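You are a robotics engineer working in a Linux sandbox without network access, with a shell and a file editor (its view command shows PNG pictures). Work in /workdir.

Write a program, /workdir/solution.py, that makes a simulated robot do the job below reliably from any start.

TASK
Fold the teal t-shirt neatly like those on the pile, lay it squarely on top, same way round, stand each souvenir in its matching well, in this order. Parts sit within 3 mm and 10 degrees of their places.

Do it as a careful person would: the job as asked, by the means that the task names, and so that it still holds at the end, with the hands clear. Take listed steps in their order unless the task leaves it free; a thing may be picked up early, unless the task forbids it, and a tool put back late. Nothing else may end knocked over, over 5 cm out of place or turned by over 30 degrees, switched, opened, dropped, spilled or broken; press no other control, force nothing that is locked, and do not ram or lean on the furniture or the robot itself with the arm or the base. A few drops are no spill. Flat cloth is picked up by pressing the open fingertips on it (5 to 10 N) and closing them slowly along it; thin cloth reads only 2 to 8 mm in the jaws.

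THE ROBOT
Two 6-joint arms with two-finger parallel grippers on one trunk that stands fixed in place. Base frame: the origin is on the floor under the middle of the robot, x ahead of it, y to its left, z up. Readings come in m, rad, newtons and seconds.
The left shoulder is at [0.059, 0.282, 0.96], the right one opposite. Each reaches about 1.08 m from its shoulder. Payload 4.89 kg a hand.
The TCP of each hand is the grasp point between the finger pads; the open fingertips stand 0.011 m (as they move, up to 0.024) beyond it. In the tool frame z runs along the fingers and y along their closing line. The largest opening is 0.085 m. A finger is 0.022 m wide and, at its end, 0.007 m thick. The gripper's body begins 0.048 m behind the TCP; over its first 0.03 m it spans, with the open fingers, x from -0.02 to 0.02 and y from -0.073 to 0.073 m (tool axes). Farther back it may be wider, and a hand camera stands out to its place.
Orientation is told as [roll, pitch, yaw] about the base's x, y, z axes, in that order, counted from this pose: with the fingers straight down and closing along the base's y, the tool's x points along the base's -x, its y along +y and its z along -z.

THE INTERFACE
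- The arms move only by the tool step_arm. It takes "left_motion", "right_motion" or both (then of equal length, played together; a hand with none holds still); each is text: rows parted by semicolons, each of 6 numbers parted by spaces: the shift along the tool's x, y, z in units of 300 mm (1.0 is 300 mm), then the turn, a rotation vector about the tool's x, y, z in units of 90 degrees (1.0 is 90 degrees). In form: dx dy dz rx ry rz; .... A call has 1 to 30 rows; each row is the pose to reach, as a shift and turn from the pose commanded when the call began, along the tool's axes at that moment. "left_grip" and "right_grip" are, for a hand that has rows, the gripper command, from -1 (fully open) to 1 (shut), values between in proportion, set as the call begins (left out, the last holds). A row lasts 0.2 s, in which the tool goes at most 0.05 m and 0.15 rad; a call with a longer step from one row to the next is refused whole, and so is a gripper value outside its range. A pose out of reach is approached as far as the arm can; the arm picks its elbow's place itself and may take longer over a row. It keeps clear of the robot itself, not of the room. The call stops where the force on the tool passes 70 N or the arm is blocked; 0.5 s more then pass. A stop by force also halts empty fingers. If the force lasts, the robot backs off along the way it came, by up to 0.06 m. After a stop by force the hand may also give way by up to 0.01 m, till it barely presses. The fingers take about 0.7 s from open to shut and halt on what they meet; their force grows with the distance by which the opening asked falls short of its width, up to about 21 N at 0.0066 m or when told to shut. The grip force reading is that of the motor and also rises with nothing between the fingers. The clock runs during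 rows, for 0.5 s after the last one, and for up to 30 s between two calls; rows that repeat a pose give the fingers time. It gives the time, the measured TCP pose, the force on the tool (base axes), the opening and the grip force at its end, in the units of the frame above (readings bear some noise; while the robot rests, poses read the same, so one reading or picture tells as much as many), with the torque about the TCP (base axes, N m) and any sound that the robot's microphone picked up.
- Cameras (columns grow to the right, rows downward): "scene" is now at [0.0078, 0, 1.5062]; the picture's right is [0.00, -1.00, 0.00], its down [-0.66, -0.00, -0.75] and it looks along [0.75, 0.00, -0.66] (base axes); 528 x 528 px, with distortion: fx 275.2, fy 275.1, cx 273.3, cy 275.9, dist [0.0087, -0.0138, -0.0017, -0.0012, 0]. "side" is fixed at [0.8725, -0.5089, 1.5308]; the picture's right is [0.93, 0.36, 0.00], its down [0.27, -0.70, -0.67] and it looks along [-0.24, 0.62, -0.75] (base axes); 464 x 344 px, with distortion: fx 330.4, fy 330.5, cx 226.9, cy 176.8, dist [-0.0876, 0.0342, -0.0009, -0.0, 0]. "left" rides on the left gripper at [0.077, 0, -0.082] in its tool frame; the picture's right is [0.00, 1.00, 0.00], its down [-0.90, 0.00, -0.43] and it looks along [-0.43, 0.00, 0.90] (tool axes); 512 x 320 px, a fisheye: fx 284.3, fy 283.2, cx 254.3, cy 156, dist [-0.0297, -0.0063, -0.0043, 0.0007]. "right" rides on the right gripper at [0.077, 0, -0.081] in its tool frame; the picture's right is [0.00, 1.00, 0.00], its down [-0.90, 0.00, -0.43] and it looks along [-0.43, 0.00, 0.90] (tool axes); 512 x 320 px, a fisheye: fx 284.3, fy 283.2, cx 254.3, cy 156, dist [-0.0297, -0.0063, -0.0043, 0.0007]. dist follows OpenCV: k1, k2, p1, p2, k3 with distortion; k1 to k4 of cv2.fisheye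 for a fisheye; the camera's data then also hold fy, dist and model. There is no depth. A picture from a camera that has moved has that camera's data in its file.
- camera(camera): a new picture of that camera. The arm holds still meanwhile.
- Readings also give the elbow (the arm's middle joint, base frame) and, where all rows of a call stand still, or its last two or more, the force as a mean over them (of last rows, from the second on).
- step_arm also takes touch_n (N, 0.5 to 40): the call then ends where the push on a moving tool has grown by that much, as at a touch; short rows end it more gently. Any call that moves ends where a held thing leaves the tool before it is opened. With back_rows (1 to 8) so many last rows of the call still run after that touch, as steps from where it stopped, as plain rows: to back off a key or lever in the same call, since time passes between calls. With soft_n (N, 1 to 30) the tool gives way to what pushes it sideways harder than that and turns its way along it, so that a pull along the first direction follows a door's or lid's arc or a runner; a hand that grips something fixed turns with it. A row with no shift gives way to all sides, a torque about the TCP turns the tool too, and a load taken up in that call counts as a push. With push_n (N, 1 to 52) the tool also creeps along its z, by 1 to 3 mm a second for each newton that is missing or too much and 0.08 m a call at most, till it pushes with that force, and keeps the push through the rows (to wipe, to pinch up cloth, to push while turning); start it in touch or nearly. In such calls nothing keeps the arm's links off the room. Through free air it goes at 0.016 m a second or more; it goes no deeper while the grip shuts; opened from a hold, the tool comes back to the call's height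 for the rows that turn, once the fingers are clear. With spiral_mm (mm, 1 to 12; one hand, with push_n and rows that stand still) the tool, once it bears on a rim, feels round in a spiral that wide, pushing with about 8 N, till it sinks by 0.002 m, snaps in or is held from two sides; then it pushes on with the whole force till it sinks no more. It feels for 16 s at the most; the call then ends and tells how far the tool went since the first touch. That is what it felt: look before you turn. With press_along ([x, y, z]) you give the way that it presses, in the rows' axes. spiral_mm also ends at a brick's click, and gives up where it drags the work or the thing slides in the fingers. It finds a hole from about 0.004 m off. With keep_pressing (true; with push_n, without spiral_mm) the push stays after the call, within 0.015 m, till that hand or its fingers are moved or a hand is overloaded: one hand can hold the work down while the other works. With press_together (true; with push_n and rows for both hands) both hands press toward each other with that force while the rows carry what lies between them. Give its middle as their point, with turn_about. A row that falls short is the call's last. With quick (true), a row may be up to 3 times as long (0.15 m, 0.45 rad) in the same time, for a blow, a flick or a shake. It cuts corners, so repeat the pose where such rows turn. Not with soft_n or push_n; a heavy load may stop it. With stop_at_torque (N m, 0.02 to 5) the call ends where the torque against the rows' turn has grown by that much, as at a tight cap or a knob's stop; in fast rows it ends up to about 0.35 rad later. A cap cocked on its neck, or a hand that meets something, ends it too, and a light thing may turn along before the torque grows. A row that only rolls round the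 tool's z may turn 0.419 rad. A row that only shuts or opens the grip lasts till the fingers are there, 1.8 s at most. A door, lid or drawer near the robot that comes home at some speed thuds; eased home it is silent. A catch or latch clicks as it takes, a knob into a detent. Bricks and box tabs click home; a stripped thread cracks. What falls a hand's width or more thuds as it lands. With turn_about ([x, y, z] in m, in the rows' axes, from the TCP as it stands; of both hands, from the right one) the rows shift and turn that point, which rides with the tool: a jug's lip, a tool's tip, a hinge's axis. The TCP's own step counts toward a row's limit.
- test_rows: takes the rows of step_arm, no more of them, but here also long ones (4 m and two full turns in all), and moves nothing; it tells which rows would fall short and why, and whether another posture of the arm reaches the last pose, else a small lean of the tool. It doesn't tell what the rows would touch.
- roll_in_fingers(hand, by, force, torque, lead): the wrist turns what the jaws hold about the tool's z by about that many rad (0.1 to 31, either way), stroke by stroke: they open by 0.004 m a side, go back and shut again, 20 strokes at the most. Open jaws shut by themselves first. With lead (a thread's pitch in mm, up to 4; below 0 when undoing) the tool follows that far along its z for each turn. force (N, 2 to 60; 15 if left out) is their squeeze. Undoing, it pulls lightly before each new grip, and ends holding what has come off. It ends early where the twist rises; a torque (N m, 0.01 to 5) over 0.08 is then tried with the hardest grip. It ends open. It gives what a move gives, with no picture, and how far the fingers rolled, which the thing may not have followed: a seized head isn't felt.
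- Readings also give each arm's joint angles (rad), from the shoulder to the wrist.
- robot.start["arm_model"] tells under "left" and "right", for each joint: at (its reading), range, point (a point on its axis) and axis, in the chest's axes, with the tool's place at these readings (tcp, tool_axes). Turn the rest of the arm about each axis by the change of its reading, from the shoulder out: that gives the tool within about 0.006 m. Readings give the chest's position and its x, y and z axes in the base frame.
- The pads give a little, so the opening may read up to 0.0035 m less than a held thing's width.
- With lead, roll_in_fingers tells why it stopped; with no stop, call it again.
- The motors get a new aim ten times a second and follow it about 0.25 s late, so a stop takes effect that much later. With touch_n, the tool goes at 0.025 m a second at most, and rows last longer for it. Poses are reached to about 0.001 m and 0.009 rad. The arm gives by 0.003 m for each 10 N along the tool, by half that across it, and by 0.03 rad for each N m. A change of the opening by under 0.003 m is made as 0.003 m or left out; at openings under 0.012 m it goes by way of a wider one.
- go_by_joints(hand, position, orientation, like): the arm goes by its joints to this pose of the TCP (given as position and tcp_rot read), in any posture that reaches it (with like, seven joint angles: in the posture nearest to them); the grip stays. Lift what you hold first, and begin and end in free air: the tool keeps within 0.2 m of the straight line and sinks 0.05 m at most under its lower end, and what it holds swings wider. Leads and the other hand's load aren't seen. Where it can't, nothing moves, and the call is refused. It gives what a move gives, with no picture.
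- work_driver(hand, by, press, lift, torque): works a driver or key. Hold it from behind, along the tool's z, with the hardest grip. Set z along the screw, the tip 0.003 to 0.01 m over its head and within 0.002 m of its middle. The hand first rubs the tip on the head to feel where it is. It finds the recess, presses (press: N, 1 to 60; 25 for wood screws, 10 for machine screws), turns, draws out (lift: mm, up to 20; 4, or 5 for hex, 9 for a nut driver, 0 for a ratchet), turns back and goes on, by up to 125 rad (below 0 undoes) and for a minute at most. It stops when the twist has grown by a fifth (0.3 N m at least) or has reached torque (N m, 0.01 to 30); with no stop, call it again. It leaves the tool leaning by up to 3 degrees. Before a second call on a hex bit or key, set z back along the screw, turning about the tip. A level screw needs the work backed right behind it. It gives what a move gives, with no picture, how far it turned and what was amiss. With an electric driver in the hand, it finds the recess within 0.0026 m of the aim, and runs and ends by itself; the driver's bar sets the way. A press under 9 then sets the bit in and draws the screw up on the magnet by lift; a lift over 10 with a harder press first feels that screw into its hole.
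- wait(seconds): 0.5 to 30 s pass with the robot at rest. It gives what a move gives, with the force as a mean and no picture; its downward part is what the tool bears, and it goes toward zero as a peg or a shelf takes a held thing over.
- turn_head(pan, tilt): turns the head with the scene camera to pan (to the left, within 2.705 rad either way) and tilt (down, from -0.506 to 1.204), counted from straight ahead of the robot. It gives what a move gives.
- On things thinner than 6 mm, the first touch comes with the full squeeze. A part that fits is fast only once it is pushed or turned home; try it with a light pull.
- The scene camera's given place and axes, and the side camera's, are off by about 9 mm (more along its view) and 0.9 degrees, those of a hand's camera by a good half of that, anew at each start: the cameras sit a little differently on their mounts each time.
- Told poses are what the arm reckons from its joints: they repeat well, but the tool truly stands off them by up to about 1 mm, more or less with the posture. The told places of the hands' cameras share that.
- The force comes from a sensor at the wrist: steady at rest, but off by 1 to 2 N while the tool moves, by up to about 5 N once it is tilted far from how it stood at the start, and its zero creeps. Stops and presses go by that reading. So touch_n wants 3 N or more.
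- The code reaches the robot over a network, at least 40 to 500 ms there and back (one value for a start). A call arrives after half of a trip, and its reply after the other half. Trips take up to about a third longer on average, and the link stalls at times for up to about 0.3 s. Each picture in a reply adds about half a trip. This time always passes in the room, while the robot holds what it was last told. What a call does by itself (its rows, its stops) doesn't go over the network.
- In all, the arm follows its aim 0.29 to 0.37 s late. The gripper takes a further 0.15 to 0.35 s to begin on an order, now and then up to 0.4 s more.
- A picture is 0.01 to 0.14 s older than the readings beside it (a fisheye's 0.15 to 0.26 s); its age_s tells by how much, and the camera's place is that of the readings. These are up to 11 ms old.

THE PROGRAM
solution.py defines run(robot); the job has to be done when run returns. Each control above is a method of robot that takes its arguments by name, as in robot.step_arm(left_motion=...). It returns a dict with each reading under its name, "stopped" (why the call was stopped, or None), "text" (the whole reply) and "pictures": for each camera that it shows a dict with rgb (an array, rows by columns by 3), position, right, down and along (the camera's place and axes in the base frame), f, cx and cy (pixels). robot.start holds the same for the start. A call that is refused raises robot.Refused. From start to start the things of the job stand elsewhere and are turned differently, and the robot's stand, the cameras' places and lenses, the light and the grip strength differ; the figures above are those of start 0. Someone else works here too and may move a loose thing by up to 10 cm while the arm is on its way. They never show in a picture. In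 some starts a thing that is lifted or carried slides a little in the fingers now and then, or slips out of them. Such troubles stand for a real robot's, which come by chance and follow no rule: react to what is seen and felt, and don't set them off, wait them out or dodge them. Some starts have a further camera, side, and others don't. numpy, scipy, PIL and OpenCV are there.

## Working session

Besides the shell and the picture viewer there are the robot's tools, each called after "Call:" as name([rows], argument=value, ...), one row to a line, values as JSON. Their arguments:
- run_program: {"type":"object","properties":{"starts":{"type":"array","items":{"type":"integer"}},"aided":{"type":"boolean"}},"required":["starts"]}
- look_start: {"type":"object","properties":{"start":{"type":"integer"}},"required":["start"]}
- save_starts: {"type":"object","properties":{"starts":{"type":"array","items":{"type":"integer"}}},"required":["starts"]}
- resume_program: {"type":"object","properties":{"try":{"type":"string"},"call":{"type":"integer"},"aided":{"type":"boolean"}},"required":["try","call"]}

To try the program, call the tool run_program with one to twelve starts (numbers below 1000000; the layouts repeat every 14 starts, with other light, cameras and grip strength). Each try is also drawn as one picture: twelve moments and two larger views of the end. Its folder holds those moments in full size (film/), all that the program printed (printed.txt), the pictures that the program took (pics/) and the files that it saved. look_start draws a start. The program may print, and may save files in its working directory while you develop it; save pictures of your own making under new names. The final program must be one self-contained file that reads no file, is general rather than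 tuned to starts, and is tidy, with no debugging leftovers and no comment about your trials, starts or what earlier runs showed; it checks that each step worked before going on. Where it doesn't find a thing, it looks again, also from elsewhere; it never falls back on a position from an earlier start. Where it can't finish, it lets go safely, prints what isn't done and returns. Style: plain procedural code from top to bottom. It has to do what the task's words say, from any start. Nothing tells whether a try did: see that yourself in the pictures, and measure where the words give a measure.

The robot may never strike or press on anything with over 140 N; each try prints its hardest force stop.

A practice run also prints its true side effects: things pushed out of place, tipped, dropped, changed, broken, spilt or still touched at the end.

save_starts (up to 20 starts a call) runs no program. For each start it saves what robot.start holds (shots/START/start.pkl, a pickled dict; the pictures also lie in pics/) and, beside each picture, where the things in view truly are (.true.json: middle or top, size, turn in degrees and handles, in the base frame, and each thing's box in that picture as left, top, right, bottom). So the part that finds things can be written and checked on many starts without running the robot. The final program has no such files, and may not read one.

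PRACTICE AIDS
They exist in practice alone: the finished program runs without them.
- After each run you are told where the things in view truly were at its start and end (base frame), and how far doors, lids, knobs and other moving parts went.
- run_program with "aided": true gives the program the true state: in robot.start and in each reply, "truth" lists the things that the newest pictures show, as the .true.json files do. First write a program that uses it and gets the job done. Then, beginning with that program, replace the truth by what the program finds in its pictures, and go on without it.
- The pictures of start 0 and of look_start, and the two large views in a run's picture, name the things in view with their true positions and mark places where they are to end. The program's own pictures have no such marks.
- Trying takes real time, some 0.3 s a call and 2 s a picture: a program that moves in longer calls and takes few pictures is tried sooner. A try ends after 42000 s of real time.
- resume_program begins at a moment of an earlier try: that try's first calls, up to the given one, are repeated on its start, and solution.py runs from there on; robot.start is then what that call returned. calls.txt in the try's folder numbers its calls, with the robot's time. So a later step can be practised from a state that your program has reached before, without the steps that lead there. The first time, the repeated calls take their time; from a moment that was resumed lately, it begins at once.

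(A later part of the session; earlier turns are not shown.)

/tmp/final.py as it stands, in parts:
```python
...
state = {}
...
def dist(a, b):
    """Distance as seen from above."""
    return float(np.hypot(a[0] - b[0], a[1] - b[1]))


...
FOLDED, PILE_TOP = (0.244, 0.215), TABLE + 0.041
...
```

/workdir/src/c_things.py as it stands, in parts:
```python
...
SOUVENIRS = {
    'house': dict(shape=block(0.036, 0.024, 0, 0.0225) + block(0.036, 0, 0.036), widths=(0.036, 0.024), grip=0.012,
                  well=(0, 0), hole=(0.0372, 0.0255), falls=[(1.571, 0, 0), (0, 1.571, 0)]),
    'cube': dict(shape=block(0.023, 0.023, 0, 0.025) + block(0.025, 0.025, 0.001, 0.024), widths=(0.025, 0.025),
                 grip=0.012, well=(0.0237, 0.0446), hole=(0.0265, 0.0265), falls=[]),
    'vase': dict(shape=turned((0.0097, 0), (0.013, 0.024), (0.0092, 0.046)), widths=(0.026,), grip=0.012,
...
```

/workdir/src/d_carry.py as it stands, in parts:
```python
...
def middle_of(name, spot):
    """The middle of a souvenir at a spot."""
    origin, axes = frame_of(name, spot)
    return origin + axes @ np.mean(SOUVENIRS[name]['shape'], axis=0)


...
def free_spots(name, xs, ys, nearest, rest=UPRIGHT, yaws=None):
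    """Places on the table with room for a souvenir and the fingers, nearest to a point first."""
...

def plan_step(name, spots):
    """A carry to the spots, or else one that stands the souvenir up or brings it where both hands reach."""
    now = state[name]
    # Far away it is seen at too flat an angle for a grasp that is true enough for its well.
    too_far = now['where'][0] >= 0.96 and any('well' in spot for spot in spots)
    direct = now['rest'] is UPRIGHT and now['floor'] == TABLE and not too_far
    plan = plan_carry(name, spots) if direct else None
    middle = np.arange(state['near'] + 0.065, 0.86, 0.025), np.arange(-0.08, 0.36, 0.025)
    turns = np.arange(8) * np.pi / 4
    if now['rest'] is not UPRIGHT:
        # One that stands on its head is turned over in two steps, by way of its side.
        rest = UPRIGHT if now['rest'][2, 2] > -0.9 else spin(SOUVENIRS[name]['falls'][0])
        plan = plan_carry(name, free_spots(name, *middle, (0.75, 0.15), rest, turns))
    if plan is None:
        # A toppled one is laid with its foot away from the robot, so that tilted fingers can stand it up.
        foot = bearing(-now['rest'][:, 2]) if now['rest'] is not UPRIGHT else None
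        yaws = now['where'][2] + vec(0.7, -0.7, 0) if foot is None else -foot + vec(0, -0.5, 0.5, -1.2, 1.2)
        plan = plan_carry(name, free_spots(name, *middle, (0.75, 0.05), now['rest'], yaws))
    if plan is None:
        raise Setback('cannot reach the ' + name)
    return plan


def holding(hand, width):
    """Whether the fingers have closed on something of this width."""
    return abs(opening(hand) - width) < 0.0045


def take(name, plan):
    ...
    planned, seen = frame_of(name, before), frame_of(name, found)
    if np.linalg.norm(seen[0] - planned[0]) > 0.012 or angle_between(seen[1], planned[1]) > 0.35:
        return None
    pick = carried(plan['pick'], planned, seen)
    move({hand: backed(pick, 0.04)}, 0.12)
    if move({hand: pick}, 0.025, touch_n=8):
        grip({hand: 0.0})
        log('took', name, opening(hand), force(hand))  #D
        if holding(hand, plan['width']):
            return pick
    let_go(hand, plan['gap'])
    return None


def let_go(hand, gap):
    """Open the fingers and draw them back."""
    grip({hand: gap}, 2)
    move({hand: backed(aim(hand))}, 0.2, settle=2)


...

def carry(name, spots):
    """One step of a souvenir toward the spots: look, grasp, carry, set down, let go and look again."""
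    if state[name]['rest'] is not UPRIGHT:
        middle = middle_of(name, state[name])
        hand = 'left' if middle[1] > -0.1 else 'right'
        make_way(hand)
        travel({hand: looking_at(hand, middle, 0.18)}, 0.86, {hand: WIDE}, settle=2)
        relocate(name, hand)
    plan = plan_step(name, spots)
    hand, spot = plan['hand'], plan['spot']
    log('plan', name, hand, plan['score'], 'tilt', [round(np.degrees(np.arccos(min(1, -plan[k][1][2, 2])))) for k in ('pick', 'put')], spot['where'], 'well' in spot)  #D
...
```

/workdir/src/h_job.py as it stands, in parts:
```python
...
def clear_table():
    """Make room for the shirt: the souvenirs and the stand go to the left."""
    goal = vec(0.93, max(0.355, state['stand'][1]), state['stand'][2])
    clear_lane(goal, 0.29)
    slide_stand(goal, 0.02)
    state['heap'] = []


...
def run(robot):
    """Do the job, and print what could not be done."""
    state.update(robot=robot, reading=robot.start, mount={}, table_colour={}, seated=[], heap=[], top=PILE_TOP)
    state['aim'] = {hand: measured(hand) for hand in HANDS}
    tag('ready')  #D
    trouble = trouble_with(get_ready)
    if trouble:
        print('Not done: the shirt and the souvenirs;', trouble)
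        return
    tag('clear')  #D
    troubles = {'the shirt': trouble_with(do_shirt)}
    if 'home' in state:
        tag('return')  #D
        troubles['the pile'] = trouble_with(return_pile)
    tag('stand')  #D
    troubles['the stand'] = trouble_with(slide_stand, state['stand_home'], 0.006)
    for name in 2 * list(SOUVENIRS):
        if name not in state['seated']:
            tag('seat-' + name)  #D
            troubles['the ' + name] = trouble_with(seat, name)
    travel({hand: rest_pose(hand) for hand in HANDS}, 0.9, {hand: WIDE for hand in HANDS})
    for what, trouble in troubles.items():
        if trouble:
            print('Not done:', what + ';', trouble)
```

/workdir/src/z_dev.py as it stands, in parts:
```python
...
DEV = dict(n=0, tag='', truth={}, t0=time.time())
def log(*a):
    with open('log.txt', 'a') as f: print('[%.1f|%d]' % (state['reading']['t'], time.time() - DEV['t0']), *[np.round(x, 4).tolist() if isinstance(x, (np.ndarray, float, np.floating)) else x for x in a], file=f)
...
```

View /workdir/v/a.png

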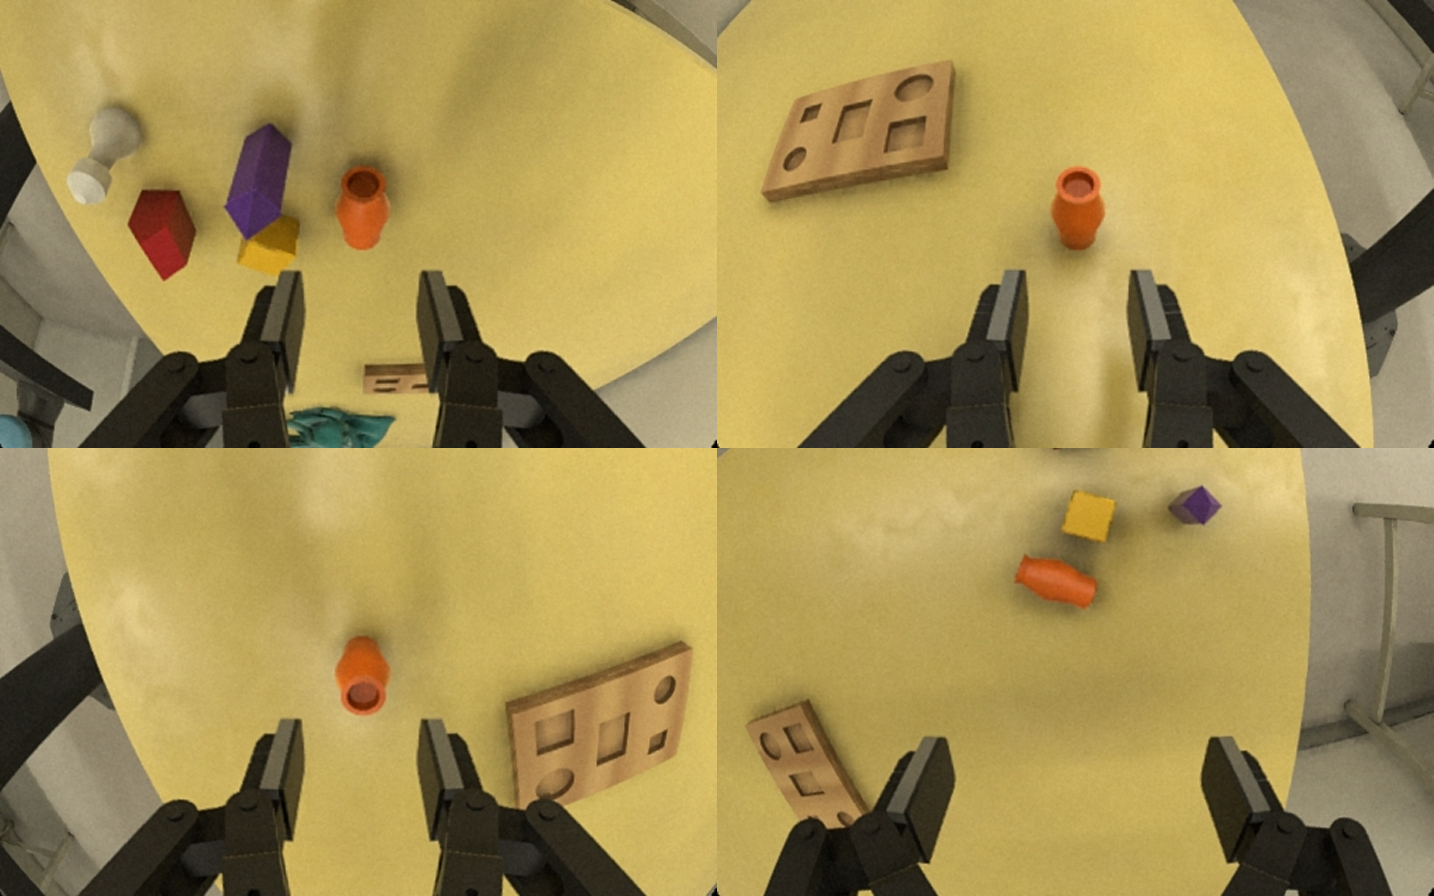

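```bash
cd /workdir && python3 - <<'E'
import cv2,glob,numpy as np
fs=sorted(glob.glob('runs/027_start63/pics/*_left.png'))
sel=[f for f in fs if int(f[-12:-9]) in (108,115,117,188)]
ims=[cv2.resize(cv2.imread(f),None,fx=1.4,fy=1.4,interpolation=cv2.INTER_CUBIC) for f in sel]
cv2.imwrite('v/a.png',np.vstack([np.hstack(ims[:2]),np.hstack(ims[2:4])]))
E
grep -n '!!' runs/027_start63/log.txt | sed -n 5,8p | cut -c1-400; cat src/z_dev.py
```

```text
34:[91.7|324]    !! False stopped in row 4 (left hand): the force on the tool changed by as much as was asked; the c []
40:[113.2|358]    !! False stopped in row 4 (left hand): the force on the tool changed by as much as was asked; the c []
45:[129.6|383]    !! False stopped in row 10 (left hand): the held thing left the tool; the commanded pose is now the []
50:[141.3|402]    !! False stopped in row 8 (left hand): the force on the tool changed by as much as was asked; the c []


# ---------------------------------------------------------------- dev hooks
import pickle, time, traceback
DEV = dict(n=0, tag='', truth={}, t0=time.time())
def log(*a):
    with open('log.txt', 'a') as f: print('[%.1f|%d]' % (state['reading']['t'], time.time() - DEV['t0']), *[np.round(x, 4).tolist() if isinstance(x, (np.ndarray, float, np.floating)) else x for x in a], file=f)
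def tag(t):
    DEV['tag'] = t; log('==', t)
def check_reply(r, paths, done):
    keys = ('_mean force', '_position', '_tcp_rot', '_force', '_torque', '_width', '_joint', '_elbow', 'chest', 'head pan', 'joints allow')
    nt = [l for l in r['text'].split('\n') if not (any(k in l[:26] for k in keys) or l.startswith('t: '))]
    for h, p in paths.items():
        e, a = np.linalg.norm(measured(h)[0] - p[-1][0]), angle_between(measured(h)[1], p[-1][1])
        if done and (e > 0.005 or a > 0.04): log('   off', h, e, a, force(h))
    if nt or r['stopped'] or not done: log('   !!', done, (r['stopped'] or '')[:90], [x[:170] for x in nt if x != r['stopped']])
_call = call
def call(control, **arguments):
    r = _call(control, **arguments)
    if control == 'camera':
        DEV['last'] = r.get('truth') or []
        DEV['truth'].update({(t['name'].split()[-1] if 'folded' not in t['name'] else 'pile'): t for t in DEV['last'][::-1]})
    return r
def keep(camera, picture):
    DEV['n'] += 1
    pickle.dump(dict(picture, truth=DEV['last'], mount=dict(state['mount']), state={k: v for k, v in state['reading'].items() if k not in ('pictures', 'truth', 'text', 'arm_model')}), open('s%03d_%s_%s.pkl' % (DEV['n'], DEV['tag'], camera), 'wb'))
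def compare(name):
    t = DEV['truth'].get(name); w = state[name]['where'] if name in SOUVENIRS else state[name]
    extra = ['misfit %.2f' % (state[name]['misfit'] * 1000), '' if state[name]['rest'] is UPRIGHT else 'LYING'] if name in SOUVENIRS else []
    if t and name == 'pile': t = max([x for x in DEV['last'] if 'folded' in x['name']] or [t], key=lambda x: x['centre'][2])
    if t: log('  see', name, w, 'err', np.round((w[:2] - t['centre'][:2]) * 1000, 1), round(float(np.degrees(wrap(w[2] - np.radians(t.get('yaw', 0)), np.pi / 2))), 1), 'tilt', t.get('tilt'), *extra)
    else: log('  see', name, w, *extra)
def inspect(hand, name):
    photo(hand); t, s = DEV['truth'].get(name), DEV['truth'].get('stand')
    if t and s:
        w = placed(vec(*SOUVENIRS[name]['well'], 0), vec(*s['centre'][:2], np.radians(s['yaw'])), 0)
        log('  true', name, np.array(t['centre']) - w, t.get('yaw'), s['yaw'], 'tilt', t.get('tilt'), 'in tool', measured(hand)[1].T @ (t['centre'] - measured(hand)[0]))
def views(t, hands=False):
    old = DEV['tag']; DEV['tag'] = old + '-' + t
    photo('scene'); s = DEV['truth'].get('t-shirt') or {}
    if hands: photo('left'); photo('right')
    if DEV.get('side', True):
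        try: photo('side')
        except Exception: DEV['side'] = False
    log('  view', t, {k: v for k, v in s.items() if k in ('own_corners', 'neck', 'size', 'centre', 'top_z', 'lies_open', 'yaw')})
    DEV['tag'] = old
def true_corner(p):
    s = DEV['truth'].get('t-shirt')
    if s and 'own_corners' in s:
        C = np.array(s['own_corners']); i = int(np.argmin(np.hypot(*(C[:, :2] - p[:2]).T))); log('  nearest corner', i, C[i] - p)
```

View /workdir/v/a.png

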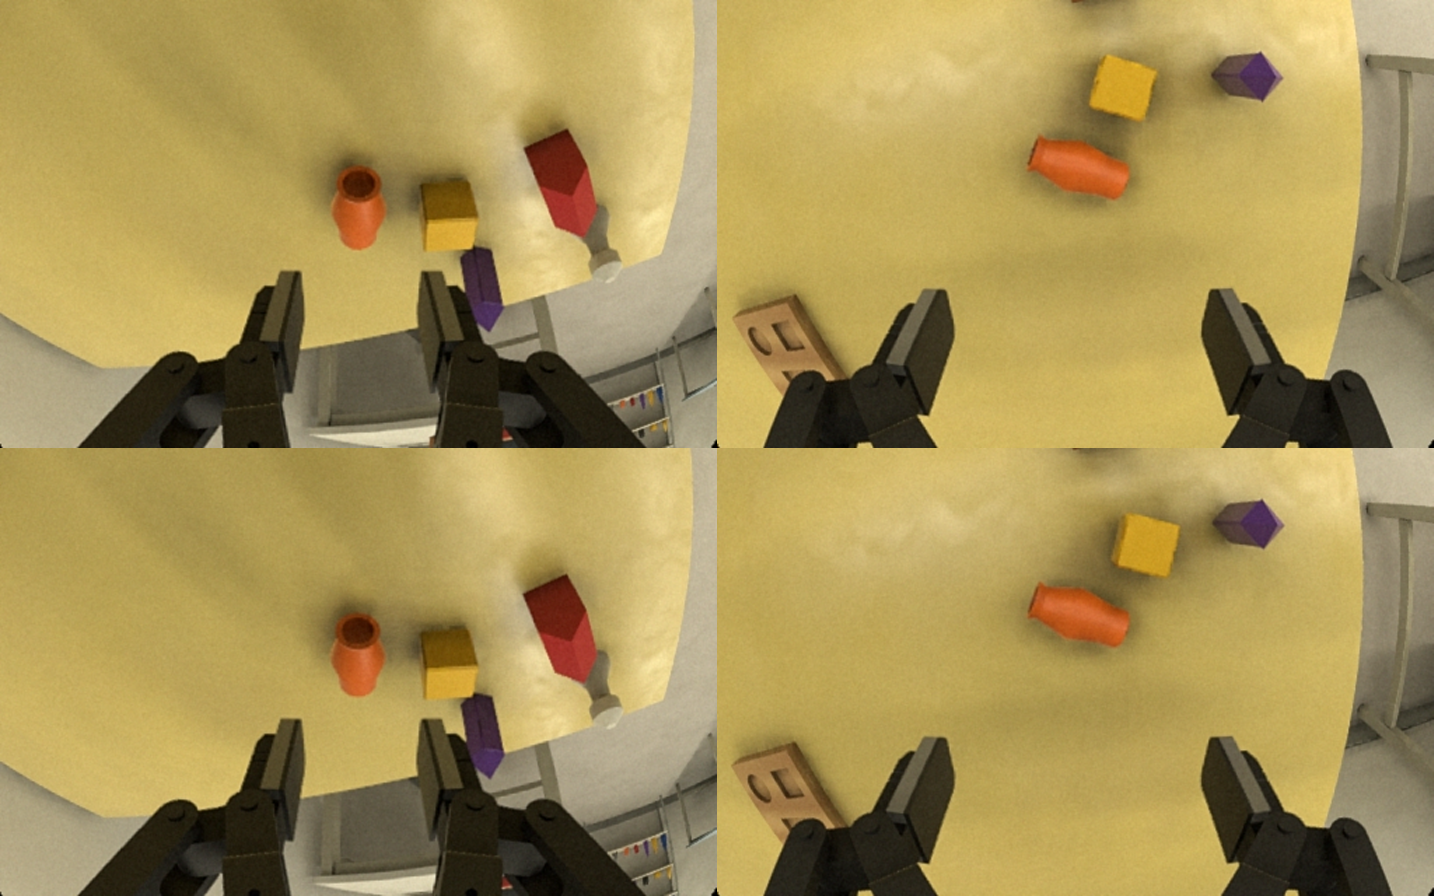

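```bash
cd /workdir && python3 - <<'E'
p='src/d_carry.py'; s=open(p).read()
s=s.replace('''def plan_step(name, spots):
''','''def middle_ground():
    """The xs and ys of places on the table that both hands reach well."""
    return np.arange(state['near'] + 0.065, 0.86, 0.025), np.arange(-0.08, 0.36, 0.025)


def plan_step(name, spots):
''')
s=s.replace('''    middle = np.arange(state['near'] + 0.065, 0.86, 0.025), np.arange(-0.08, 0.36, 0.025)
    turns = np.arange(8) * np.pi / 4
''','''    middle, turns = middle_ground(), np.arange(8) * np.pi / 4
''')
s=s.replace('''        if holding(hand, plan['width']):
            return pick
    let_go(hand, plan['gap'])
''','''        if holding(hand, plan['width']):
            return pick
    else:
        state['hemmed_in'].add(name)
    let_go(hand, plan['gap'])
''')
s=s.replace('''def carry(name, spots):
    """One step of a souvenir toward the spots: look, grasp, carry, set down, let go and look again."""
''','''def neighbour(name):
    """The nearest loose souvenir within the fingers' span of this one, or None."""
    gaps = {other: dist(middle_of(other, state[other]), middle_of(name, state[name]))
            for other in SOUVENIRS if other != name and other not in state['seated']}
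    return min((other for other in gaps if gaps[other] < 0.07), key=gaps.get, default=None)


def carry(name, spots):
    """One step of a souvenir toward the spots: look, grasp, carry, set down, let go and look again."""
    # If the fingers met something on their last way to it, its neighbour is carried off first.
    other = neighbour(name) if name in state['hemmed_in'] else None
    state['hemmed_in'].discard(name)
    if other:
        name, spots = other, free_spots(other, *middle_ground(), (0.75, 0.15))
''')
open(p,'w').write(s)
p='src/h_job.py'; s=open(p).read()
s=s.replace('''    state.update(robot=robot, reading=robot.start, mount={}, table_colour={}, seated=[], heap=[], top=PILE_TOP)
''','''    state.update(robot=robot, reading=robot.start, mount={}, table_colour={}, seated=[], hemmed_in=set(), heap=[],
                 top=PILE_TOP)
''')
open(p,'w').write(s)
E
cat dev/main_souv.py; cat dev/build.sh dev/final.sh; grep -n "seated=" -r dev/*.py | cut -c1-150
```

```text
def do_shirt():
    heap = state['heap']
    clear_table()
    state['heap'] = heap
    log('parked', {n: state[n]['where'][:2].round(2).tolist() for n in SOUVENIRS})
_run = run
def run(robot):
    try:
        _run(robot)
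    except Exception as e:
        log(traceback.format_exc()); print('CRASH', DEV['tag'], repr(e))
#!/bin/bash
# dev/build.sh MAIN : dev build
cd /workdir; cat src/[a-y]_*.py src/z_dev.py "$@" > solution.py; python3 -c "import ast;ast.parse(open('/workdir/solution.py').read())"
#!/bin/bash
# final build: no dev lines, no hooks
cd /workdir; cat src/[a-y]_*.py | grep -v '#D$' | python3 -c "
import sys,re
s=sys.stdin.read(); s=re.sub(r'\n+(# -{20,})',r'\n\n\n\1',s); s=re.sub(r'\n{4,}','\n\n\n',s); sys.stdout.write(s.rstrip()+'\n')" > ${1:-solution.py}
python3 -c "import ast;ast.parse(open('${1:-solution.py}').read())"
dev/load.py:8:def reset(): state.update(mount={}, table_colour={}, seated=[], due=[], heap=[])
dev/main_air.py:2:    state.update(robot=robot, reading=robot.start, mount={}, table_colour={}, seated=[], heap=[], top=PILE_TOP, border=-0.33)
dev/main_cloth.py:3:    state.update(robot=robot, reading=robot.start, mount={}, table_colour={}, seated=[], heap=[])
dev/main_pile.py:2:    state.update(robot=robot, reading=robot.start, mount={}, table_colour={}, seated=[], heap=[], top=PILE_TOP, border=-0.33)
dev/main_rigid.py:3:    state.update(robot=robot, reading=robot.start, mount={}, table_colour={}, seated=[], heap=[])
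dev/main_rigid2.py:3:    state.update(robot=robot, reading=robot.start, mount={}, table_colour={}, seated=[], heap=[], top=PILE_TOP)
dev/main_var.py:7:    state.update(robot=robot, reading=robot.start, mount={}, table_colour={}, seated=[], heap=[], top=PILE_TOP)
dev/t60.py:9:    state.update(near=0.62 if s==1 else 0.57,left=LEFTS[s],seated=[]); N=[]
```

```bash
cd /workdir && bash dev/build.sh dev/main_souv.py
```

```text
(no output)
```

Call:
run_program(starts=[63,110,111,112,114,115,116,117,118,119,120,121], aided=true)

```text
start 63: the program ran to its end; ended at 244 s after 155 calls; force stops 0; side effects: none; picture: runs/028_start63/film.png
truly, at the start (base frame, m): teal t-shirt middle [0.835, -0.301, 0.766], its own corners (two of the hem, then the upper outer ends) [[0.785, -0.334, 0.746], [0.802, -0.283, 0.742], [0.851, -0.332, 0.741], [0.805, -0.158, 0.747]], the middle of its top edge [0.867, -0.255, 0.742], 20% lying open; souvenir stand middle [0.894, 0.064, 0.747], turned 99.0 degrees; white souvenir pawn middle [0.864, -0.193, 0.762], turned -167.0 degrees; yellow souvenir cube middle [0.727, 0.041, 0.752], turned 64.0 degrees; red souvenir house middle [0.684, 0.149, 0.758], turned -83.0 degrees; purple souvenir tower middle [0.738, 0.204, 0.767], turned 44.0 degrees; orange souvenir vase middle [0.753, -0.107, 0.763], turned -84.0 degrees; folded teal t-shirt middle [0.752, -0.733, 0.771], turned -80.0 degrees; folded teal t-shirt middle [0.765, -0.732, 0.75], turned -83.0 degrees
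truly, at the end (base frame, m): teal t-shirt middle [0.835, -0.301, 0.766], its own corners (two of the hem, then the upper outer ends) [[0.785, -0.334, 0.746], [0.802, -0.283, 0.742], [0.851, -0.332, 0.741], [0.805, -0.158, 0.747]], the middle of its top edge [0.867, -0.255, 0.742], 20% lying open; souvenir stand middle [0.893, 0.069, 0.747], turned 98.0 degrees; white souvenir pawn middle [0.853, 0.04, 0.77], turned -160.0 degrees; yellow souvenir cube middle [0.846, 0.086, 0.76], turned 98.0 degrees; red souvenir house middle [0.894, 0.069, 0.766], turned -82.0 degrees; purple souvenir tower middle [0.94, 0.053, 0.775], turned 98.0 degrees; orange souvenir vase middle [0.935, 0.1, 0.771], turned -86.0 degrees

start 110: the program ran to its end; ended at 239 s after 157 calls; force stops 0; side effects: none; picture: runs/028_start110/film.png
truly, at the start (base frame, m): teal t-shirt middle [0.767, -0.253, 0.766], its own corners (two of the hem, then the upper outer ends) [[0.714, -0.283, 0.746], [0.735, -0.233, 0.742], [0.78, -0.285, 0.741], [0.748, -0.108, 0.747]], the middle of its top edge [0.802, -0.21, 0.742], 20% lying open; souvenir stand middle [0.92, 0.2, 0.747], turned -39.0 degrees; white souvenir pawn middle [0.876, 0.046, 0.762], turned -68.0 degrees; yellow souvenir cube middle [0.681, 0.136, 0.752], turned -98.0 degrees; red souvenir house middle [0.647, 0.21, 0.758], turned -144.0 degrees; purple souvenir tower middle [0.702, 0.182, 0.767], turned -83.0 degrees; orange souvenir vase middle [0.755, 0.185, 0.763], turned 159.0 degrees
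truly, at the end (base frame, m): teal t-shirt middle [0.767, -0.253, 0.766], its own corners (two of the hem, then the upper outer ends) [[0.714, -0.283, 0.746], [0.735, -0.233, 0.742], [0.78, -0.285, 0.741], [0.748, -0.108, 0.747]], the middle of its top edge [0.802, -0.21, 0.742], 20% lying open; souvenir stand middle [0.918, 0.198, 0.747], turned -38.0 degrees; white souvenir pawn middle [0.929, 0.246, 0.77], turned -30.0 degrees; yellow souvenir cube middle [0.964, 0.218, 0.76], turned -38.0 degrees; red souvenir house middle [0.918, 0.198, 0.766], turned 142.0 degrees; purple souvenir tower middle [0.872, 0.177, 0.775], turned -38.0 degrees; orange souvenir vase middle [0.909, 0.147, 0.771], turned 148.0 degrees; folded teal t-shirt middle [0.772, -0.625, 0.771], turned -78.0 degrees; folded teal t-shirt middle [0.786, -0.624, 0.75], turned -81.0 degrees

start 111: the program ran to its end; ended at 235 s after 157 calls; force stops 0; side effects: none; picture: runs/028_start111/film.png
truly, at the start (base frame, m): teal t-shirt middle [0.72, -0.195, 0.766], its own corners (two of the hem, then the upper outer ends) [[0.668, -0.224, 0.746], [0.689, -0.175, 0.742], [0.734, -0.228, 0.741], [0.703, -0.05, 0.747]], the middle of its top edge [0.756, -0.153, 0.742], 20% lying open; souvenir stand middle [0.918, 0.205, 0.747], turned 13.0 degrees; white souvenir pawn middle [0.794, 0.245, 0.762], turned 153.0 degrees; yellow souvenir cube middle [0.721, 0.106, 0.752], turned 10.0 degrees; red souvenir house middle [0.714, 0.003, 0.758], turned -34.0 degrees; purple souvenir tower middle [0.788, 0.05, 0.767], turned -107.0 degrees; orange souvenir vase middle [0.707, 0.22, 0.763], turned 45.0 degrees
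truly, at the end (base frame, m): teal t-shirt middle [0.72, -0.195, 0.766], its own corners (two of the hem, then the upper outer ends) [[0.668, -0.224, 0.746], [0.689, -0.175, 0.742], [0.734, -0.228, 0.741], [0.703, -0.05, 0.747]], the middle of its top edge [0.756, -0.153, 0.742], 20% lying open; souvenir stand middle [0.912, 0.208, 0.747], turned 13.0 degrees; white souvenir pawn middle [0.881, 0.248, 0.77], turned 138.0 degrees; yellow souvenir cube middle [0.925, 0.256, 0.76], turned 13.0 degrees; red souvenir house middle [0.913, 0.209, 0.766], turned 13.0 degrees; purple souvenir tower middle [0.901, 0.158, 0.775], turned -76.0 degrees; orange souvenir vase middle [0.946, 0.169, 0.771], turned 61.0 degrees; folded teal t-shirt middle [0.862, -0.603, 0.771], turned -112.0 degrees

start 112: the program ran to its end; ended at 216 s after 144 calls; force stops 0; side effects: none; picture: runs/028_start112/film.png
truly, at the start (base frame, m): teal t-shirt middle [0.744, -0.255, 0.766], its own corners (two of the hem, then the upper outer ends) [[0.692, -0.284, 0.746], [0.713, -0.235, 0.742], [0.758, -0.288, 0.741], [0.727, -0.11, 0.747]], the middle of its top edge [0.78, -0.213, 0.742], 20% lying open; souvenir stand middle [0.896, 0.136, 0.747], turned -163.0 degrees; white souvenir pawn middle [0.691, 0.142, 0.762], turned -91.0 degrees; yellow souvenir cube middle [0.836, 0.264, 0.752], turned 6.0 degrees; red souvenir house middle [0.809, 0.013, 0.758], turned -1.0 degrees; purple souvenir tower middle [0.677, 0.294, 0.767], turned 101.0 degrees; orange souvenir vase middle [0.708, -0.007, 0.763], turned 61.0 degrees
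truly, at the end (base frame, m): teal t-shirt middle [0.744, -0.255, 0.766], its own corners (two of the hem, then the upper outer ends) [[0.692, -0.284, 0.746], [0.713, -0.235, 0.742], [0.758, -0.288, 0.741], [0.727, -0.11, 0.747]], the middle of its top edge [0.78, -0.213, 0.742], 20% lying open; souvenir stand middle [0.892, 0.135, 0.747], turned -163.0 degrees; white souvenir pawn middle [0.927, 0.099, 0.77], turned -78.0 degrees; yellow souvenir cube middle [0.883, 0.085, 0.76], turned 17.0 degrees; red souvenir house middle [0.893, 0.136, 0.766], turned 17.0 degrees; purple souvenir tower middle [0.899, 0.185, 0.775], turned 107.0 degrees; orange souvenir vase middle [0.857, 0.172, 0.771], turned 66.0 degrees; folded teal t-shirt middle [0.893, -0.502, 0.771], turned -120.0 degrees

start 114: the program ran to its end; ended at 313 s after 190 calls; force stops 0; side effects: none; picture: runs/028_start114/film.png
truly, at the start (base frame, m): teal t-shirt middle [0.873, -0.325, 0.766], its own corners (two of the hem, then the upper outer ends) [[0.825, -0.36, 0.746], [0.84, -0.308, 0.742], [0.891, -0.355, 0.741], [0.838, -0.183, 0.747]], the middle of its top edge [0.904, -0.278, 0.742], 20% lying open; souvenir stand middle [0.934, 0.164, 0.747], turned -143.0 degrees; white souvenir pawn middle [0.77, -0.024, 0.762], turned -117.0 degrees; yellow souvenir cube middle [0.857, -0.127, 0.752], turned 142.0 degrees; red souvenir house middle [0.676, 0.246, 0.758], turned -102.0 degrees; purple souvenir tower middle [0.791, 0.022, 0.767], turned -4.0 degrees; orange souvenir vase middle [0.773, 0.111, 0.763], turned -160.0 degrees
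truly, at the end (base frame, m): teal t-shirt middle [0.873, -0.325, 0.766], its own corners (two of the hem, then the upper outer ends) [[0.825, -0.36, 0.746], [0.84, -0.308, 0.742], [0.891, -0.355, 0.741], [0.838, -0.183, 0.747]], the middle of its top edge [0.904, -0.278, 0.742], 20% lying open; souvenir stand middle [0.935, 0.167, 0.747], turned -145.0 degrees; white souvenir pawn middle [0.98, 0.142, 0.77], turned -81.0 degrees; yellow souvenir cube middle [0.942, 0.116, 0.76], turned 126.0 degrees; red souvenir house middle [0.936, 0.166, 0.766], turned -145.0 degrees; purple souvenir tower middle [0.928, 0.216, 0.775], turned 35.0 degrees; orange souvenir vase middle [0.889, 0.19, 0.771], turned -161.0 degrees; folded teal t-shirt middle [0.849, -0.615, 0.771], turned -65.0 degrees

start 115: the program ran to its end; ended at 230 s after 157 calls; force stops 0; side effects: none; picture: runs/028_start115/film.png
truly, at the start (base frame, m): teal t-shirt middle [0.753, -0.377, 0.766], its own corners (two of the hem, then the upper outer ends) [[0.693, -0.38, 0.746], [0.734, -0.345, 0.742], [0.75, -0.412, 0.741], [0.801, -0.239, 0.747]], the middle of its top edge [0.804, -0.355, 0.742], 20% lying open; souvenir stand middle [0.933, 0.16, 0.747], turned -130.0 degrees; white souvenir pawn middle [0.686, 0.164, 0.762], turned -30.0 degrees; yellow souvenir cube middle [0.819, -0.02, 0.752], turned 137.0 degrees; red souvenir house middle [0.707, 0.067, 0.758], turned -5.0 degrees; purple souvenir tower middle [0.745, 0.243, 0.767], turned 96.0 degrees; orange souvenir vase middle [0.723, -0.155, 0.763], turned -95.0 degrees
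truly, at the end (base frame, m): teal t-shirt middle [0.753, -0.377, 0.766], its own corners (two of the hem, then the upper outer ends) [[0.693, -0.38, 0.746], [0.734, -0.345, 0.742], [0.75, -0.412, 0.741], [0.801, -0.239, 0.747]], the middle of its top edge [0.804, -0.355, 0.742], 20% lying open; souvenir stand middle [0.934, 0.161, 0.747], turned -131.0 degrees; white souvenir pawn middle [0.983, 0.149, 0.77], turned 16.0 degrees; yellow souvenir cube middle [0.953, 0.113, 0.76], turned 140.0 degrees; red souvenir house middle [0.933, 0.161, 0.766], turned 49.0 degrees; purple souvenir tower middle [0.913, 0.207, 0.775], turned 50.0 degrees; orange souvenir vase middle [0.883, 0.172, 0.771], turned -99.0 degrees; folded teal t-shirt middle [0.781, -0.614, 0.771], turned -82.0 degrees; folded teal t-shirt middle [0.795, -0.614, 0.75], turned -84.0 degrees

start 116: the program ran to its end; ended at 222 s after 159 calls; force stops 0; side effects: none; picture: runs/028_start116/film.png
truly, at the start (base frame, m): teal t-shirt middle [0.742, -0.218, 0.766], its own corners (two of the hem, then the upper outer ends) [[0.685, -0.236, 0.746], [0.716, -0.192, 0.742], [0.748, -0.253, 0.741], [0.755, -0.073, 0.747]], the middle of its top edge [0.786, -0.184, 0.742], 20% lying open; souvenir stand middle [0.774, 0.062, 0.747], turned 11.0 degrees; white souvenir pawn middle [0.856, 0.294, 0.762], turned 96.0 degrees; yellow souvenir cube middle [0.687, 0.196, 0.752], turned -104.0 degrees; red souvenir house middle [0.925, 0.181, 0.758], turned -4.0 degrees; purple souvenir tower middle [0.923, -0.034, 0.767], turned -161.0 degrees; orange souvenir vase middle [0.614, 0.033, 0.763], turned 38.0 degrees; folded teal t-shirt middle [0.859, -0.572, 0.771],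 turned -82.0 degrees; folded teal t-shirt middle [0.873, -0.572, 0.75], turned -85.0 degrees
truly, at the end (base frame, m): teal t-shirt middle [0.742, -0.218, 0.766], its own corners (two of the hem, then the upper outer ends) [[0.685, -0.236, 0.746], [0.716, -0.192, 0.742], [0.748, -0.253, 0.741], [0.755, -0.073, 0.747]], the middle of its top edge [0.786, -0.184, 0.742], 20% lying open; souvenir stand middle [0.771, 0.064, 0.747], turned 11.0 degrees; white souvenir pawn middle [0.74, 0.104, 0.77], turned 82.0 degrees; yellow souvenir cube middle [0.786, 0.113, 0.76], turned -78.0 degrees; red souvenir house middle [0.771, 0.064, 0.766], turned 11.0 degrees; purple souvenir tower middle [0.757, 0.016, 0.775], turned -169.0 degrees; orange souvenir vase middle [0.802, 0.024, 0.771], turned 41.0 degrees; folded teal t-shirt middle [0.859, -0.572, 0.771], turned -82.0 degrees

start 117: the program ran to its end; ended at 227 s after 157 calls; force stops 0; side effects: none; picture: runs/028_start117/film.png
truly, at the start (base frame, m): teal t-shirt middle [0.836, -0.254, 0.766], its own corners (two of the hem, then the upper outer ends) [[0.779, -0.273, 0.746], [0.809, -0.228, 0.742], [0.843, -0.288, 0.741], [0.846, -0.109, 0.747]], the middle of its top edge [0.879, -0.219, 0.742], 21% lying open; souvenir stand middle [0.927, 0.188, 0.747], turned -145.0 degrees; white souvenir pawn middle [0.689, 0.013, 0.762], turned -130.0 degrees; yellow souvenir cube middle [0.709, 0.223, 0.752], turned 115.0 degrees; red souvenir house middle [0.786, 0.151, 0.758], turned -64.0 degrees; purple souvenir tower middle [0.72, 0.13, 0.767], turned -17.0 degrees; orange souvenir vase middle [0.65, 0.092, 0.763], turned 89.0 degrees
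truly, at the end (base frame, m): teal t-shirt middle [0.836, -0.254, 0.766], its own corners (two of the hem, then the upper outer ends) [[0.779, -0.273, 0.746], [0.809, -0.228, 0.742], [0.843, -0.288, 0.741], [0.846, -0.109, 0.747]], the middle of its top edge [0.879, -0.219, 0.742], 21% lying open; souvenir stand middle [0.921, 0.187, 0.747], turned -145.0 degrees; white souvenir pawn middle [0.965, 0.163, 0.77], turned -72.0 degrees; yellow souvenir cube middle [0.927, 0.136, 0.76], turned 126.0 degrees; red souvenir house middle [0.921, 0.188, 0.766], turned -145.0 degrees; purple souvenir tower middle [0.914, 0.238, 0.775], turned -55.0 degrees; orange souvenir vase middle [0.876, 0.212, 0.771], turned 89.0 degrees

start 118: the program ran to its end; ended at 256 s after 157 calls; force stops 0; side effects: none; picture: runs/028_start118/film.png
truly, at the start (base frame, m): teal t-shirt middle [0.754, -0.257, 0.766], its own corners (two of the hem, then the upper outer ends) [[0.713, -0.301, 0.746], [0.719, -0.247, 0.742], [0.777, -0.284, 0.741], [0.695, -0.124, 0.747]], the middle of its top edge [0.776, -0.206, 0.742], 20% lying open; souvenir stand middle [0.897, 0.117, 0.747], turned 65.0 degrees; white souvenir pawn middle [0.736, 0.244, 0.762], turned -51.0 degrees; yellow souvenir cube middle [0.808, 0.228, 0.752], turned 91.0 degrees; red souvenir house middle [0.641, 0.013, 0.758], turned -78.0 degrees; purple souvenir tower middle [0.657, 0.287, 0.767], turned -132.0 degrees; orange souvenir vase middle [0.642, 0.14, 0.763], turned 129.0 degrees
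truly, at the end (base frame, m): teal t-shirt middle [0.754, -0.257, 0.766], its own corners (two of the hem, then the upper outer ends) [[0.713, -0.301, 0.746], [0.719, -0.247, 0.742], [0.777, -0.284, 0.741], [0.695, -0.124, 0.747]], the middle of its top edge [0.776, -0.206, 0.742], 20% lying open; souvenir stand middle [0.895, 0.117, 0.747], turned 65.0 degrees; white souvenir pawn middle [0.845, 0.115, 0.77], turned -41.0 degrees; yellow souvenir cube middle [0.864, 0.158, 0.76], turned 66.0 degrees; red souvenir house middle [0.895, 0.118, 0.766], turned -114.0 degrees; purple souvenir tower middle [0.926, 0.078, 0.775], turned -114.0 degrees; orange souvenir vase middle [0.946, 0.119, 0.771], turned 173.0 degrees; folded teal t-shirt middle [0.84, -0.519, 0.771], turned -115.0 degrees; folded teal t-shirt middle [0.846, -0.525, 0.75], turned -118.0 degrees

start 119: the program ran to its end; ended at 218 s after 164 calls; force stops 0; side effects: none; picture: runs/028_start119/film.png
truly, at the start (base frame, m): teal t-shirt middle [0.835, -0.301, 0.766], its own corners (two of the hem, then the upper outer ends) [[0.785, -0.334, 0.746], [0.802, -0.283, 0.742], [0.851, -0.332, 0.741], [0.805, -0.158, 0.747]], the middle of its top edge [0.867, -0.255, 0.742], 20% lying open; souvenir stand middle [0.894, 0.064, 0.747], turned 99.0 degrees; white souvenir pawn middle [0.864, -0.193, 0.762], turned -167.0 degrees; yellow souvenir cube middle [0.727, 0.041, 0.752], turned 64.0 degrees; red souvenir house middle [0.684, 0.149, 0.758], turned -83.0 degrees; purple souvenir tower middle [0.738, 0.204, 0.767], turned 44.0 degrees; orange souvenir vase middle [0.753, -0.107, 0.763], turned -84.0 degrees
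truly, at the end (base frame, m): teal t-shirt middle [0.835, -0.301, 0.766], its own corners (two of the hem, then the upper outer ends) [[0.785, -0.334, 0.746], [0.802, -0.283, 0.742], [0.851, -0.332, 0.741], [0.805, -0.158, 0.747]], the middle of its top edge [0.867, -0.255, 0.742], 20% lying open; souvenir stand middle [0.892, 0.062, 0.747], turned 99.0 degrees; white souvenir pawn middle [0.851, 0.034, 0.77], turned -178.0 degrees; yellow souvenir cube middle [0.843, 0.079, 0.76], turned 98.0 degrees; red souvenir house middle [0.892, 0.062, 0.766], turned -82.0 degrees; purple souvenir tower middle [0.939, 0.047, 0.775], turned 98.0 degrees; orange souvenir vase middle [0.933, 0.093, 0.771], turned -69.0 degrees

start 120: the program ran to its end; ended at 239 s after 146 calls; force stops 0; side effects: none; picture: runs/028_start120/film.png
truly, at the start (base frame, m): teal t-shirt middle [0.85, -0.216, 0.766], its own corners (two of the hem, then the upper outer ends) [[0.805, -0.255, 0.746], [0.815, -0.202, 0.742], [0.87, -0.245, 0.741], [0.803, -0.078, 0.747]], the middle of its top edge [0.876, -0.167, 0.742], 20% lying open; souvenir stand middle [0.823, 0.086, 0.747], turned -4.0 degrees; white souvenir pawn middle [0.82, 0.266, 0.762], turned 59.0 degrees; yellow souvenir cube middle [0.883, 0.304, 0.752], turned 54.0 degrees; red souvenir house middle [0.711, 0.308, 0.758], turned -83.0 degrees; purple souvenir tower middle [0.64, 0.168, 0.767], turned 102.0 degrees; orange souvenir vase middle [0.636, 0.23, 0.763], turned 82.0 degrees
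truly, at the end (base frame, m): teal t-shirt middle [0.85, -0.216, 0.766], its own corners (two of the hem, then the upper outer ends) [[0.805, -0.255, 0.746], [0.815, -0.202, 0.742], [0.87, -0.245, 0.741], [0.803, -0.078, 0.747]], the middle of its top edge [0.876, -0.167, 0.742], 20% lying open; souvenir stand middle [0.823, 0.088, 0.747], turned -4.0 degrees; white souvenir pawn middle [0.804, 0.135, 0.77], turned 47.0 degrees; yellow souvenir cube middle [0.851, 0.132, 0.76], turned 86.0 degrees; red souvenir house middle [0.823, 0.088, 0.766], turned -4.0 degrees; purple souvenir tower middle [0.798, 0.044, 0.775], turned 86.0 degrees; orange souvenir vase middle [0.843, 0.041, 0.771], turned 72.0 degrees; folded teal t-shirt middle [0.745, -0.529, 0.771], turned -77.0 degrees; folded teal t-shirt middle [0.758, -0.528, 0.75], turned -80.0 degrees

start 121: the program ran to its end; ended at 253 s after 146 calls; force stops 0; side effects: none; picture: runs/028_start121/film.png
truly, at the start (base frame, m): teal t-shirt middle [0.826, -0.127, 0.766], its own corners (two of the hem, then the upper outer ends) [[0.766, -0.125, 0.746], [0.81, -0.094, 0.742], [0.821, -0.162, 0.741], [0.886, 0.006, 0.747]], the middle of its top edge [0.879, -0.109, 0.742], 20% lying open; souvenir stand middle [0.845, 0.183, 0.747], turned -108.0 degrees; white souvenir pawn middle [0.733, 0.337, 0.762], turned -16.0 degrees; yellow souvenir cube middle [0.638, 0.005, 0.752], turned -35.0 degrees; red souvenir house middle [0.721, 0.276, 0.758], turned -120.0 degrees; purple souvenir tower middle [0.63, 0.242, 0.767], turned 35.0 degrees; orange souvenir vase middle [0.826, 0.339, 0.763], turned -170.0 degrees
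truly, at the end (base frame, m): teal t-shirt middle [0.826, -0.127, 0.766], its own corners (two of the hem, then the upper outer ends) [[0.766, -0.125, 0.746], [0.81, -0.094, 0.742], [0.821, -0.162, 0.741], [0.886, 0.006, 0.747]], the middle of its top edge [0.879, -0.109, 0.742], 20% lying open; souvenir stand middle [0.839, 0.186, 0.747], turned -109.0 degrees; white souvenir pawn middle [0.889, 0.193, 0.77], turned -15.0 degrees; yellow souvenir cube middle [0.874, 0.148, 0.76], turned -19.0 degrees; red souvenir house middle [0.839, 0.185, 0.766], turned -109.0 degrees; purple souvenir tower middle [0.804, 0.222, 0.775], turned 71.0 degrees; orange souvenir vase middle [0.789, 0.179, 0.771], turned -164.0 degrees; folded teal t-shirt middle [0.854, -0.488, 0.771], turned -58.0 degrees; folded teal t-shirt middle [0.866, -0.489, 0.75], turned -60.0 degrees
```

```bash
cd /workdir; for d in runs/028_*; do echo "$d: plans $(grep -c ' plan ' $d/log.txt) left-tool $(grep -c 'left the tool' $d/log.txt) trouble $(grep -c TROUBLE $d/log.txt) lying $(grep -c LYING $d/log.txt) $(grep parked $d/log.txt | cut -d' ' -f3-)"; done; grep -E ' plan |took' runs/028_start114/log.txt | cut -c1-120
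```

```text
runs/028_start110: plans 10 left-tool 0 trouble 0 lying 1 {'house': [0.66, 0.34], 'cube': [0.7, 0.46], 'vase': [0.73, 0.4], 'pawn': [0.73, 0.35], 'tower': [0.66, 0.42]}
runs/028_start111: plans 11 left-tool 0 trouble 0 lying 0 {'house': [0.66, 0.4], 'cube': [0.66, 0.35], 'vase': [0.73, 0.35], 'pawn': [0.73, 0.41], 'tower': [0.67, 0.46]}
runs/028_start112: plans 9 left-tool 0 trouble 0 lying 0 {'house': [0.66, 0.34], 'cube': [0.66, 0.4], 'vase': [0.73, 0.35], 'pawn': [0.73, 0.4], 'tower': [0.68, 0.29]}
runs/028_start114: plans 12 left-tool 1 trouble 0 lying 0 {'house': [0.65, 0.34], 'cube': [0.67, 0.4], 'vase': [0.73, 0.34], 'pawn': [0.79, 0.35], 'tower': [0.75, 0.4]}
runs/028_start115: plans 10 left-tool 0 trouble 0 lying 0 {'house': [0.66, 0.34], 'cube': [0.66, 0.41], 'vase': [0.73, 0.35], 'pawn': [0.79, 0.34], 'tower': [0.73, 0.4]}
runs/028_start116: plans 11 left-tool 0 trouble 0 lying 0 {'house': [0.65, 0.34], 'cube': [0.72, 0.35], 'vase': [0.77, 0.34], 'pawn': [0.73, 0.4], 'tower': [0.66, 0.4]}
runs/028_start117: plans 11 left-tool 0 trouble 0 lying 0 {'house': [0.66, 0.43], 'cube': [0.66, 0.35], 'vase': [0.79, 0.34], 'pawn': [0.73, 0.34], 'tower': [0.7, 0.4]}
runs/028_start118: plans 10 left-tool 0 trouble 0 lying 0 {'house': [0.66, 0.34], 'cube': [0.72, 0.34], 'vase': [0.78, 0.34], 'pawn': [0.74, 0.4], 'tower': [0.65, 0.42]}
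runs/028_start119: plans 10 left-tool 0 trouble 0 lying 0 {'house': [0.66, 0.34], 'cube': [0.71, 0.34], 'vase': [0.78, 0.33], 'pawn': [0.76, 0.39], 'tower': [0.66, 0.4]}
runs/028_start120: plans 9 left-tool 0 trouble 0 lying 0 {'house': [0.71, 0.31], 'cube': [0.66, 0.38], 'vase': [0.73, 0.38], 'pawn': [0.79, 0.35], 'tower': [0.63, 0.33]}
runs/028_start121: plans 9 left-tool 0 trouble 0 lying 0 {'house': [0.66, 0.47], 'cube': [0.66, 0.35], 'vase': [0.73, 0.4], 'pawn': [0.73, 0.34], 'tower': [0.67, 0.4]}
runs/028_start63: plans 10 left-tool 0 trouble 0 lying 0 {'house': [0.66, 0.35], 'cube': [0.72, 0.34], 'vase': [0.78, 0.33], 'pawn': [0.75, 0.39], 'tower': [0.66, 0.42]}
[10.9|15] plan house left 1.4199 tilt [0, 0] [0.655, 0.345, 1.3877] False
[19.6|24] took house 0.036 [0.1, 0.1, 0.4]
[28.1|36] plan vase left 1.2828 tilt [0, 0] [0.73, 0.345, -0.0744] False
[37.2|45] took vase 0.0255 [0.8, 0.0, 0.3]
[46.5|58] plan cube left 1.0862 tilt [17, 17] [0.67, 0.405, 0.9441] False
[55.8|69] took cube 0.0248 [0.1, -0.1, 1.5]
[66.9|85] plan pawn left 1.3129 tilt [0, 0] [0.79, 0.345, 0.1413] False
[76.5|94] took pawn 0.0197 [0.4, -0.1, 0.7]
[86.9|108] plan tower left 1.4143 tilt [0, 0] [0.745, 0.405, 1.5281] False
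[96.0|118] took tower 0.0163 [0.5, 0.2, 0.5]
[133.9|175] plan house left 1.3857 tilt [0, 0] [0.9285, 0.1631, 6.9292] True
[143.1|184] took house 0.036 [0.9, -0.3, 2.9]
[154.7|202] plan cube left 1.209 tilt [9, 9] [0.9364, 0.1162, 6.9293] True
[163.5|210] took cube 0.0252 [0.2, 0.1, 0.5]
[193.8|252] plan cube left 1.2469 tilt [9, 9] [0.76, 0.045, 1.3558] False
[202.8|262] took cube 0.0252 [0.5, -0.2, 1.2]
[212.1|275] plan cube left 1.2471 tilt [9, 9] [0.9363, 0.1158, 6.9279] True
[220.3|284] took cube 0.0252 [0.4, -0.4, 0.9]
[249.4|340] plan vase left 1.2966 tilt [0, 0] [0.8849, 0.1882, 6.4247] True
[258.2|347] took vase 0.0252 [0.7, 0.0, 1.3]
[269.3|364] plan pawn left 0.9687 tilt [17, 17] [0.9778, 0.1455, 6.8999] True
[277.9|373] took pawn 0.0201 [0.5, -0.2, 1.6]
[289.2|392] plan tower left 1.3099 tilt [0, 0] [0.9263, 0.218, 6.8999] True
[298.2|402] took tower 0.016 [0.4, -0.2, 0.6]
```

```bash
cd /workdir && cat > dev/main_souv2.py <<'E'
def do_shirt():
    heap = state['heap']
    state['hemmed_in'] = set(SOUVENIRS)
    clear_table()
    state['heap'] = heap
    log('parked', {n: state[n]['where'][:2].round(2).tolist() for n in SOUVENIRS})
    state['hemmed_in'] = set(SOUVENIRS)
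_run = run
def run(robot):
    try:
        _run(robot)
    except Exception as e:
        log(traceback.format_exc()); print('CRASH', DEV['tag'], repr(e))
E
bash dev/build.sh dev/main_souv2.py
```

```text
(no output)
```

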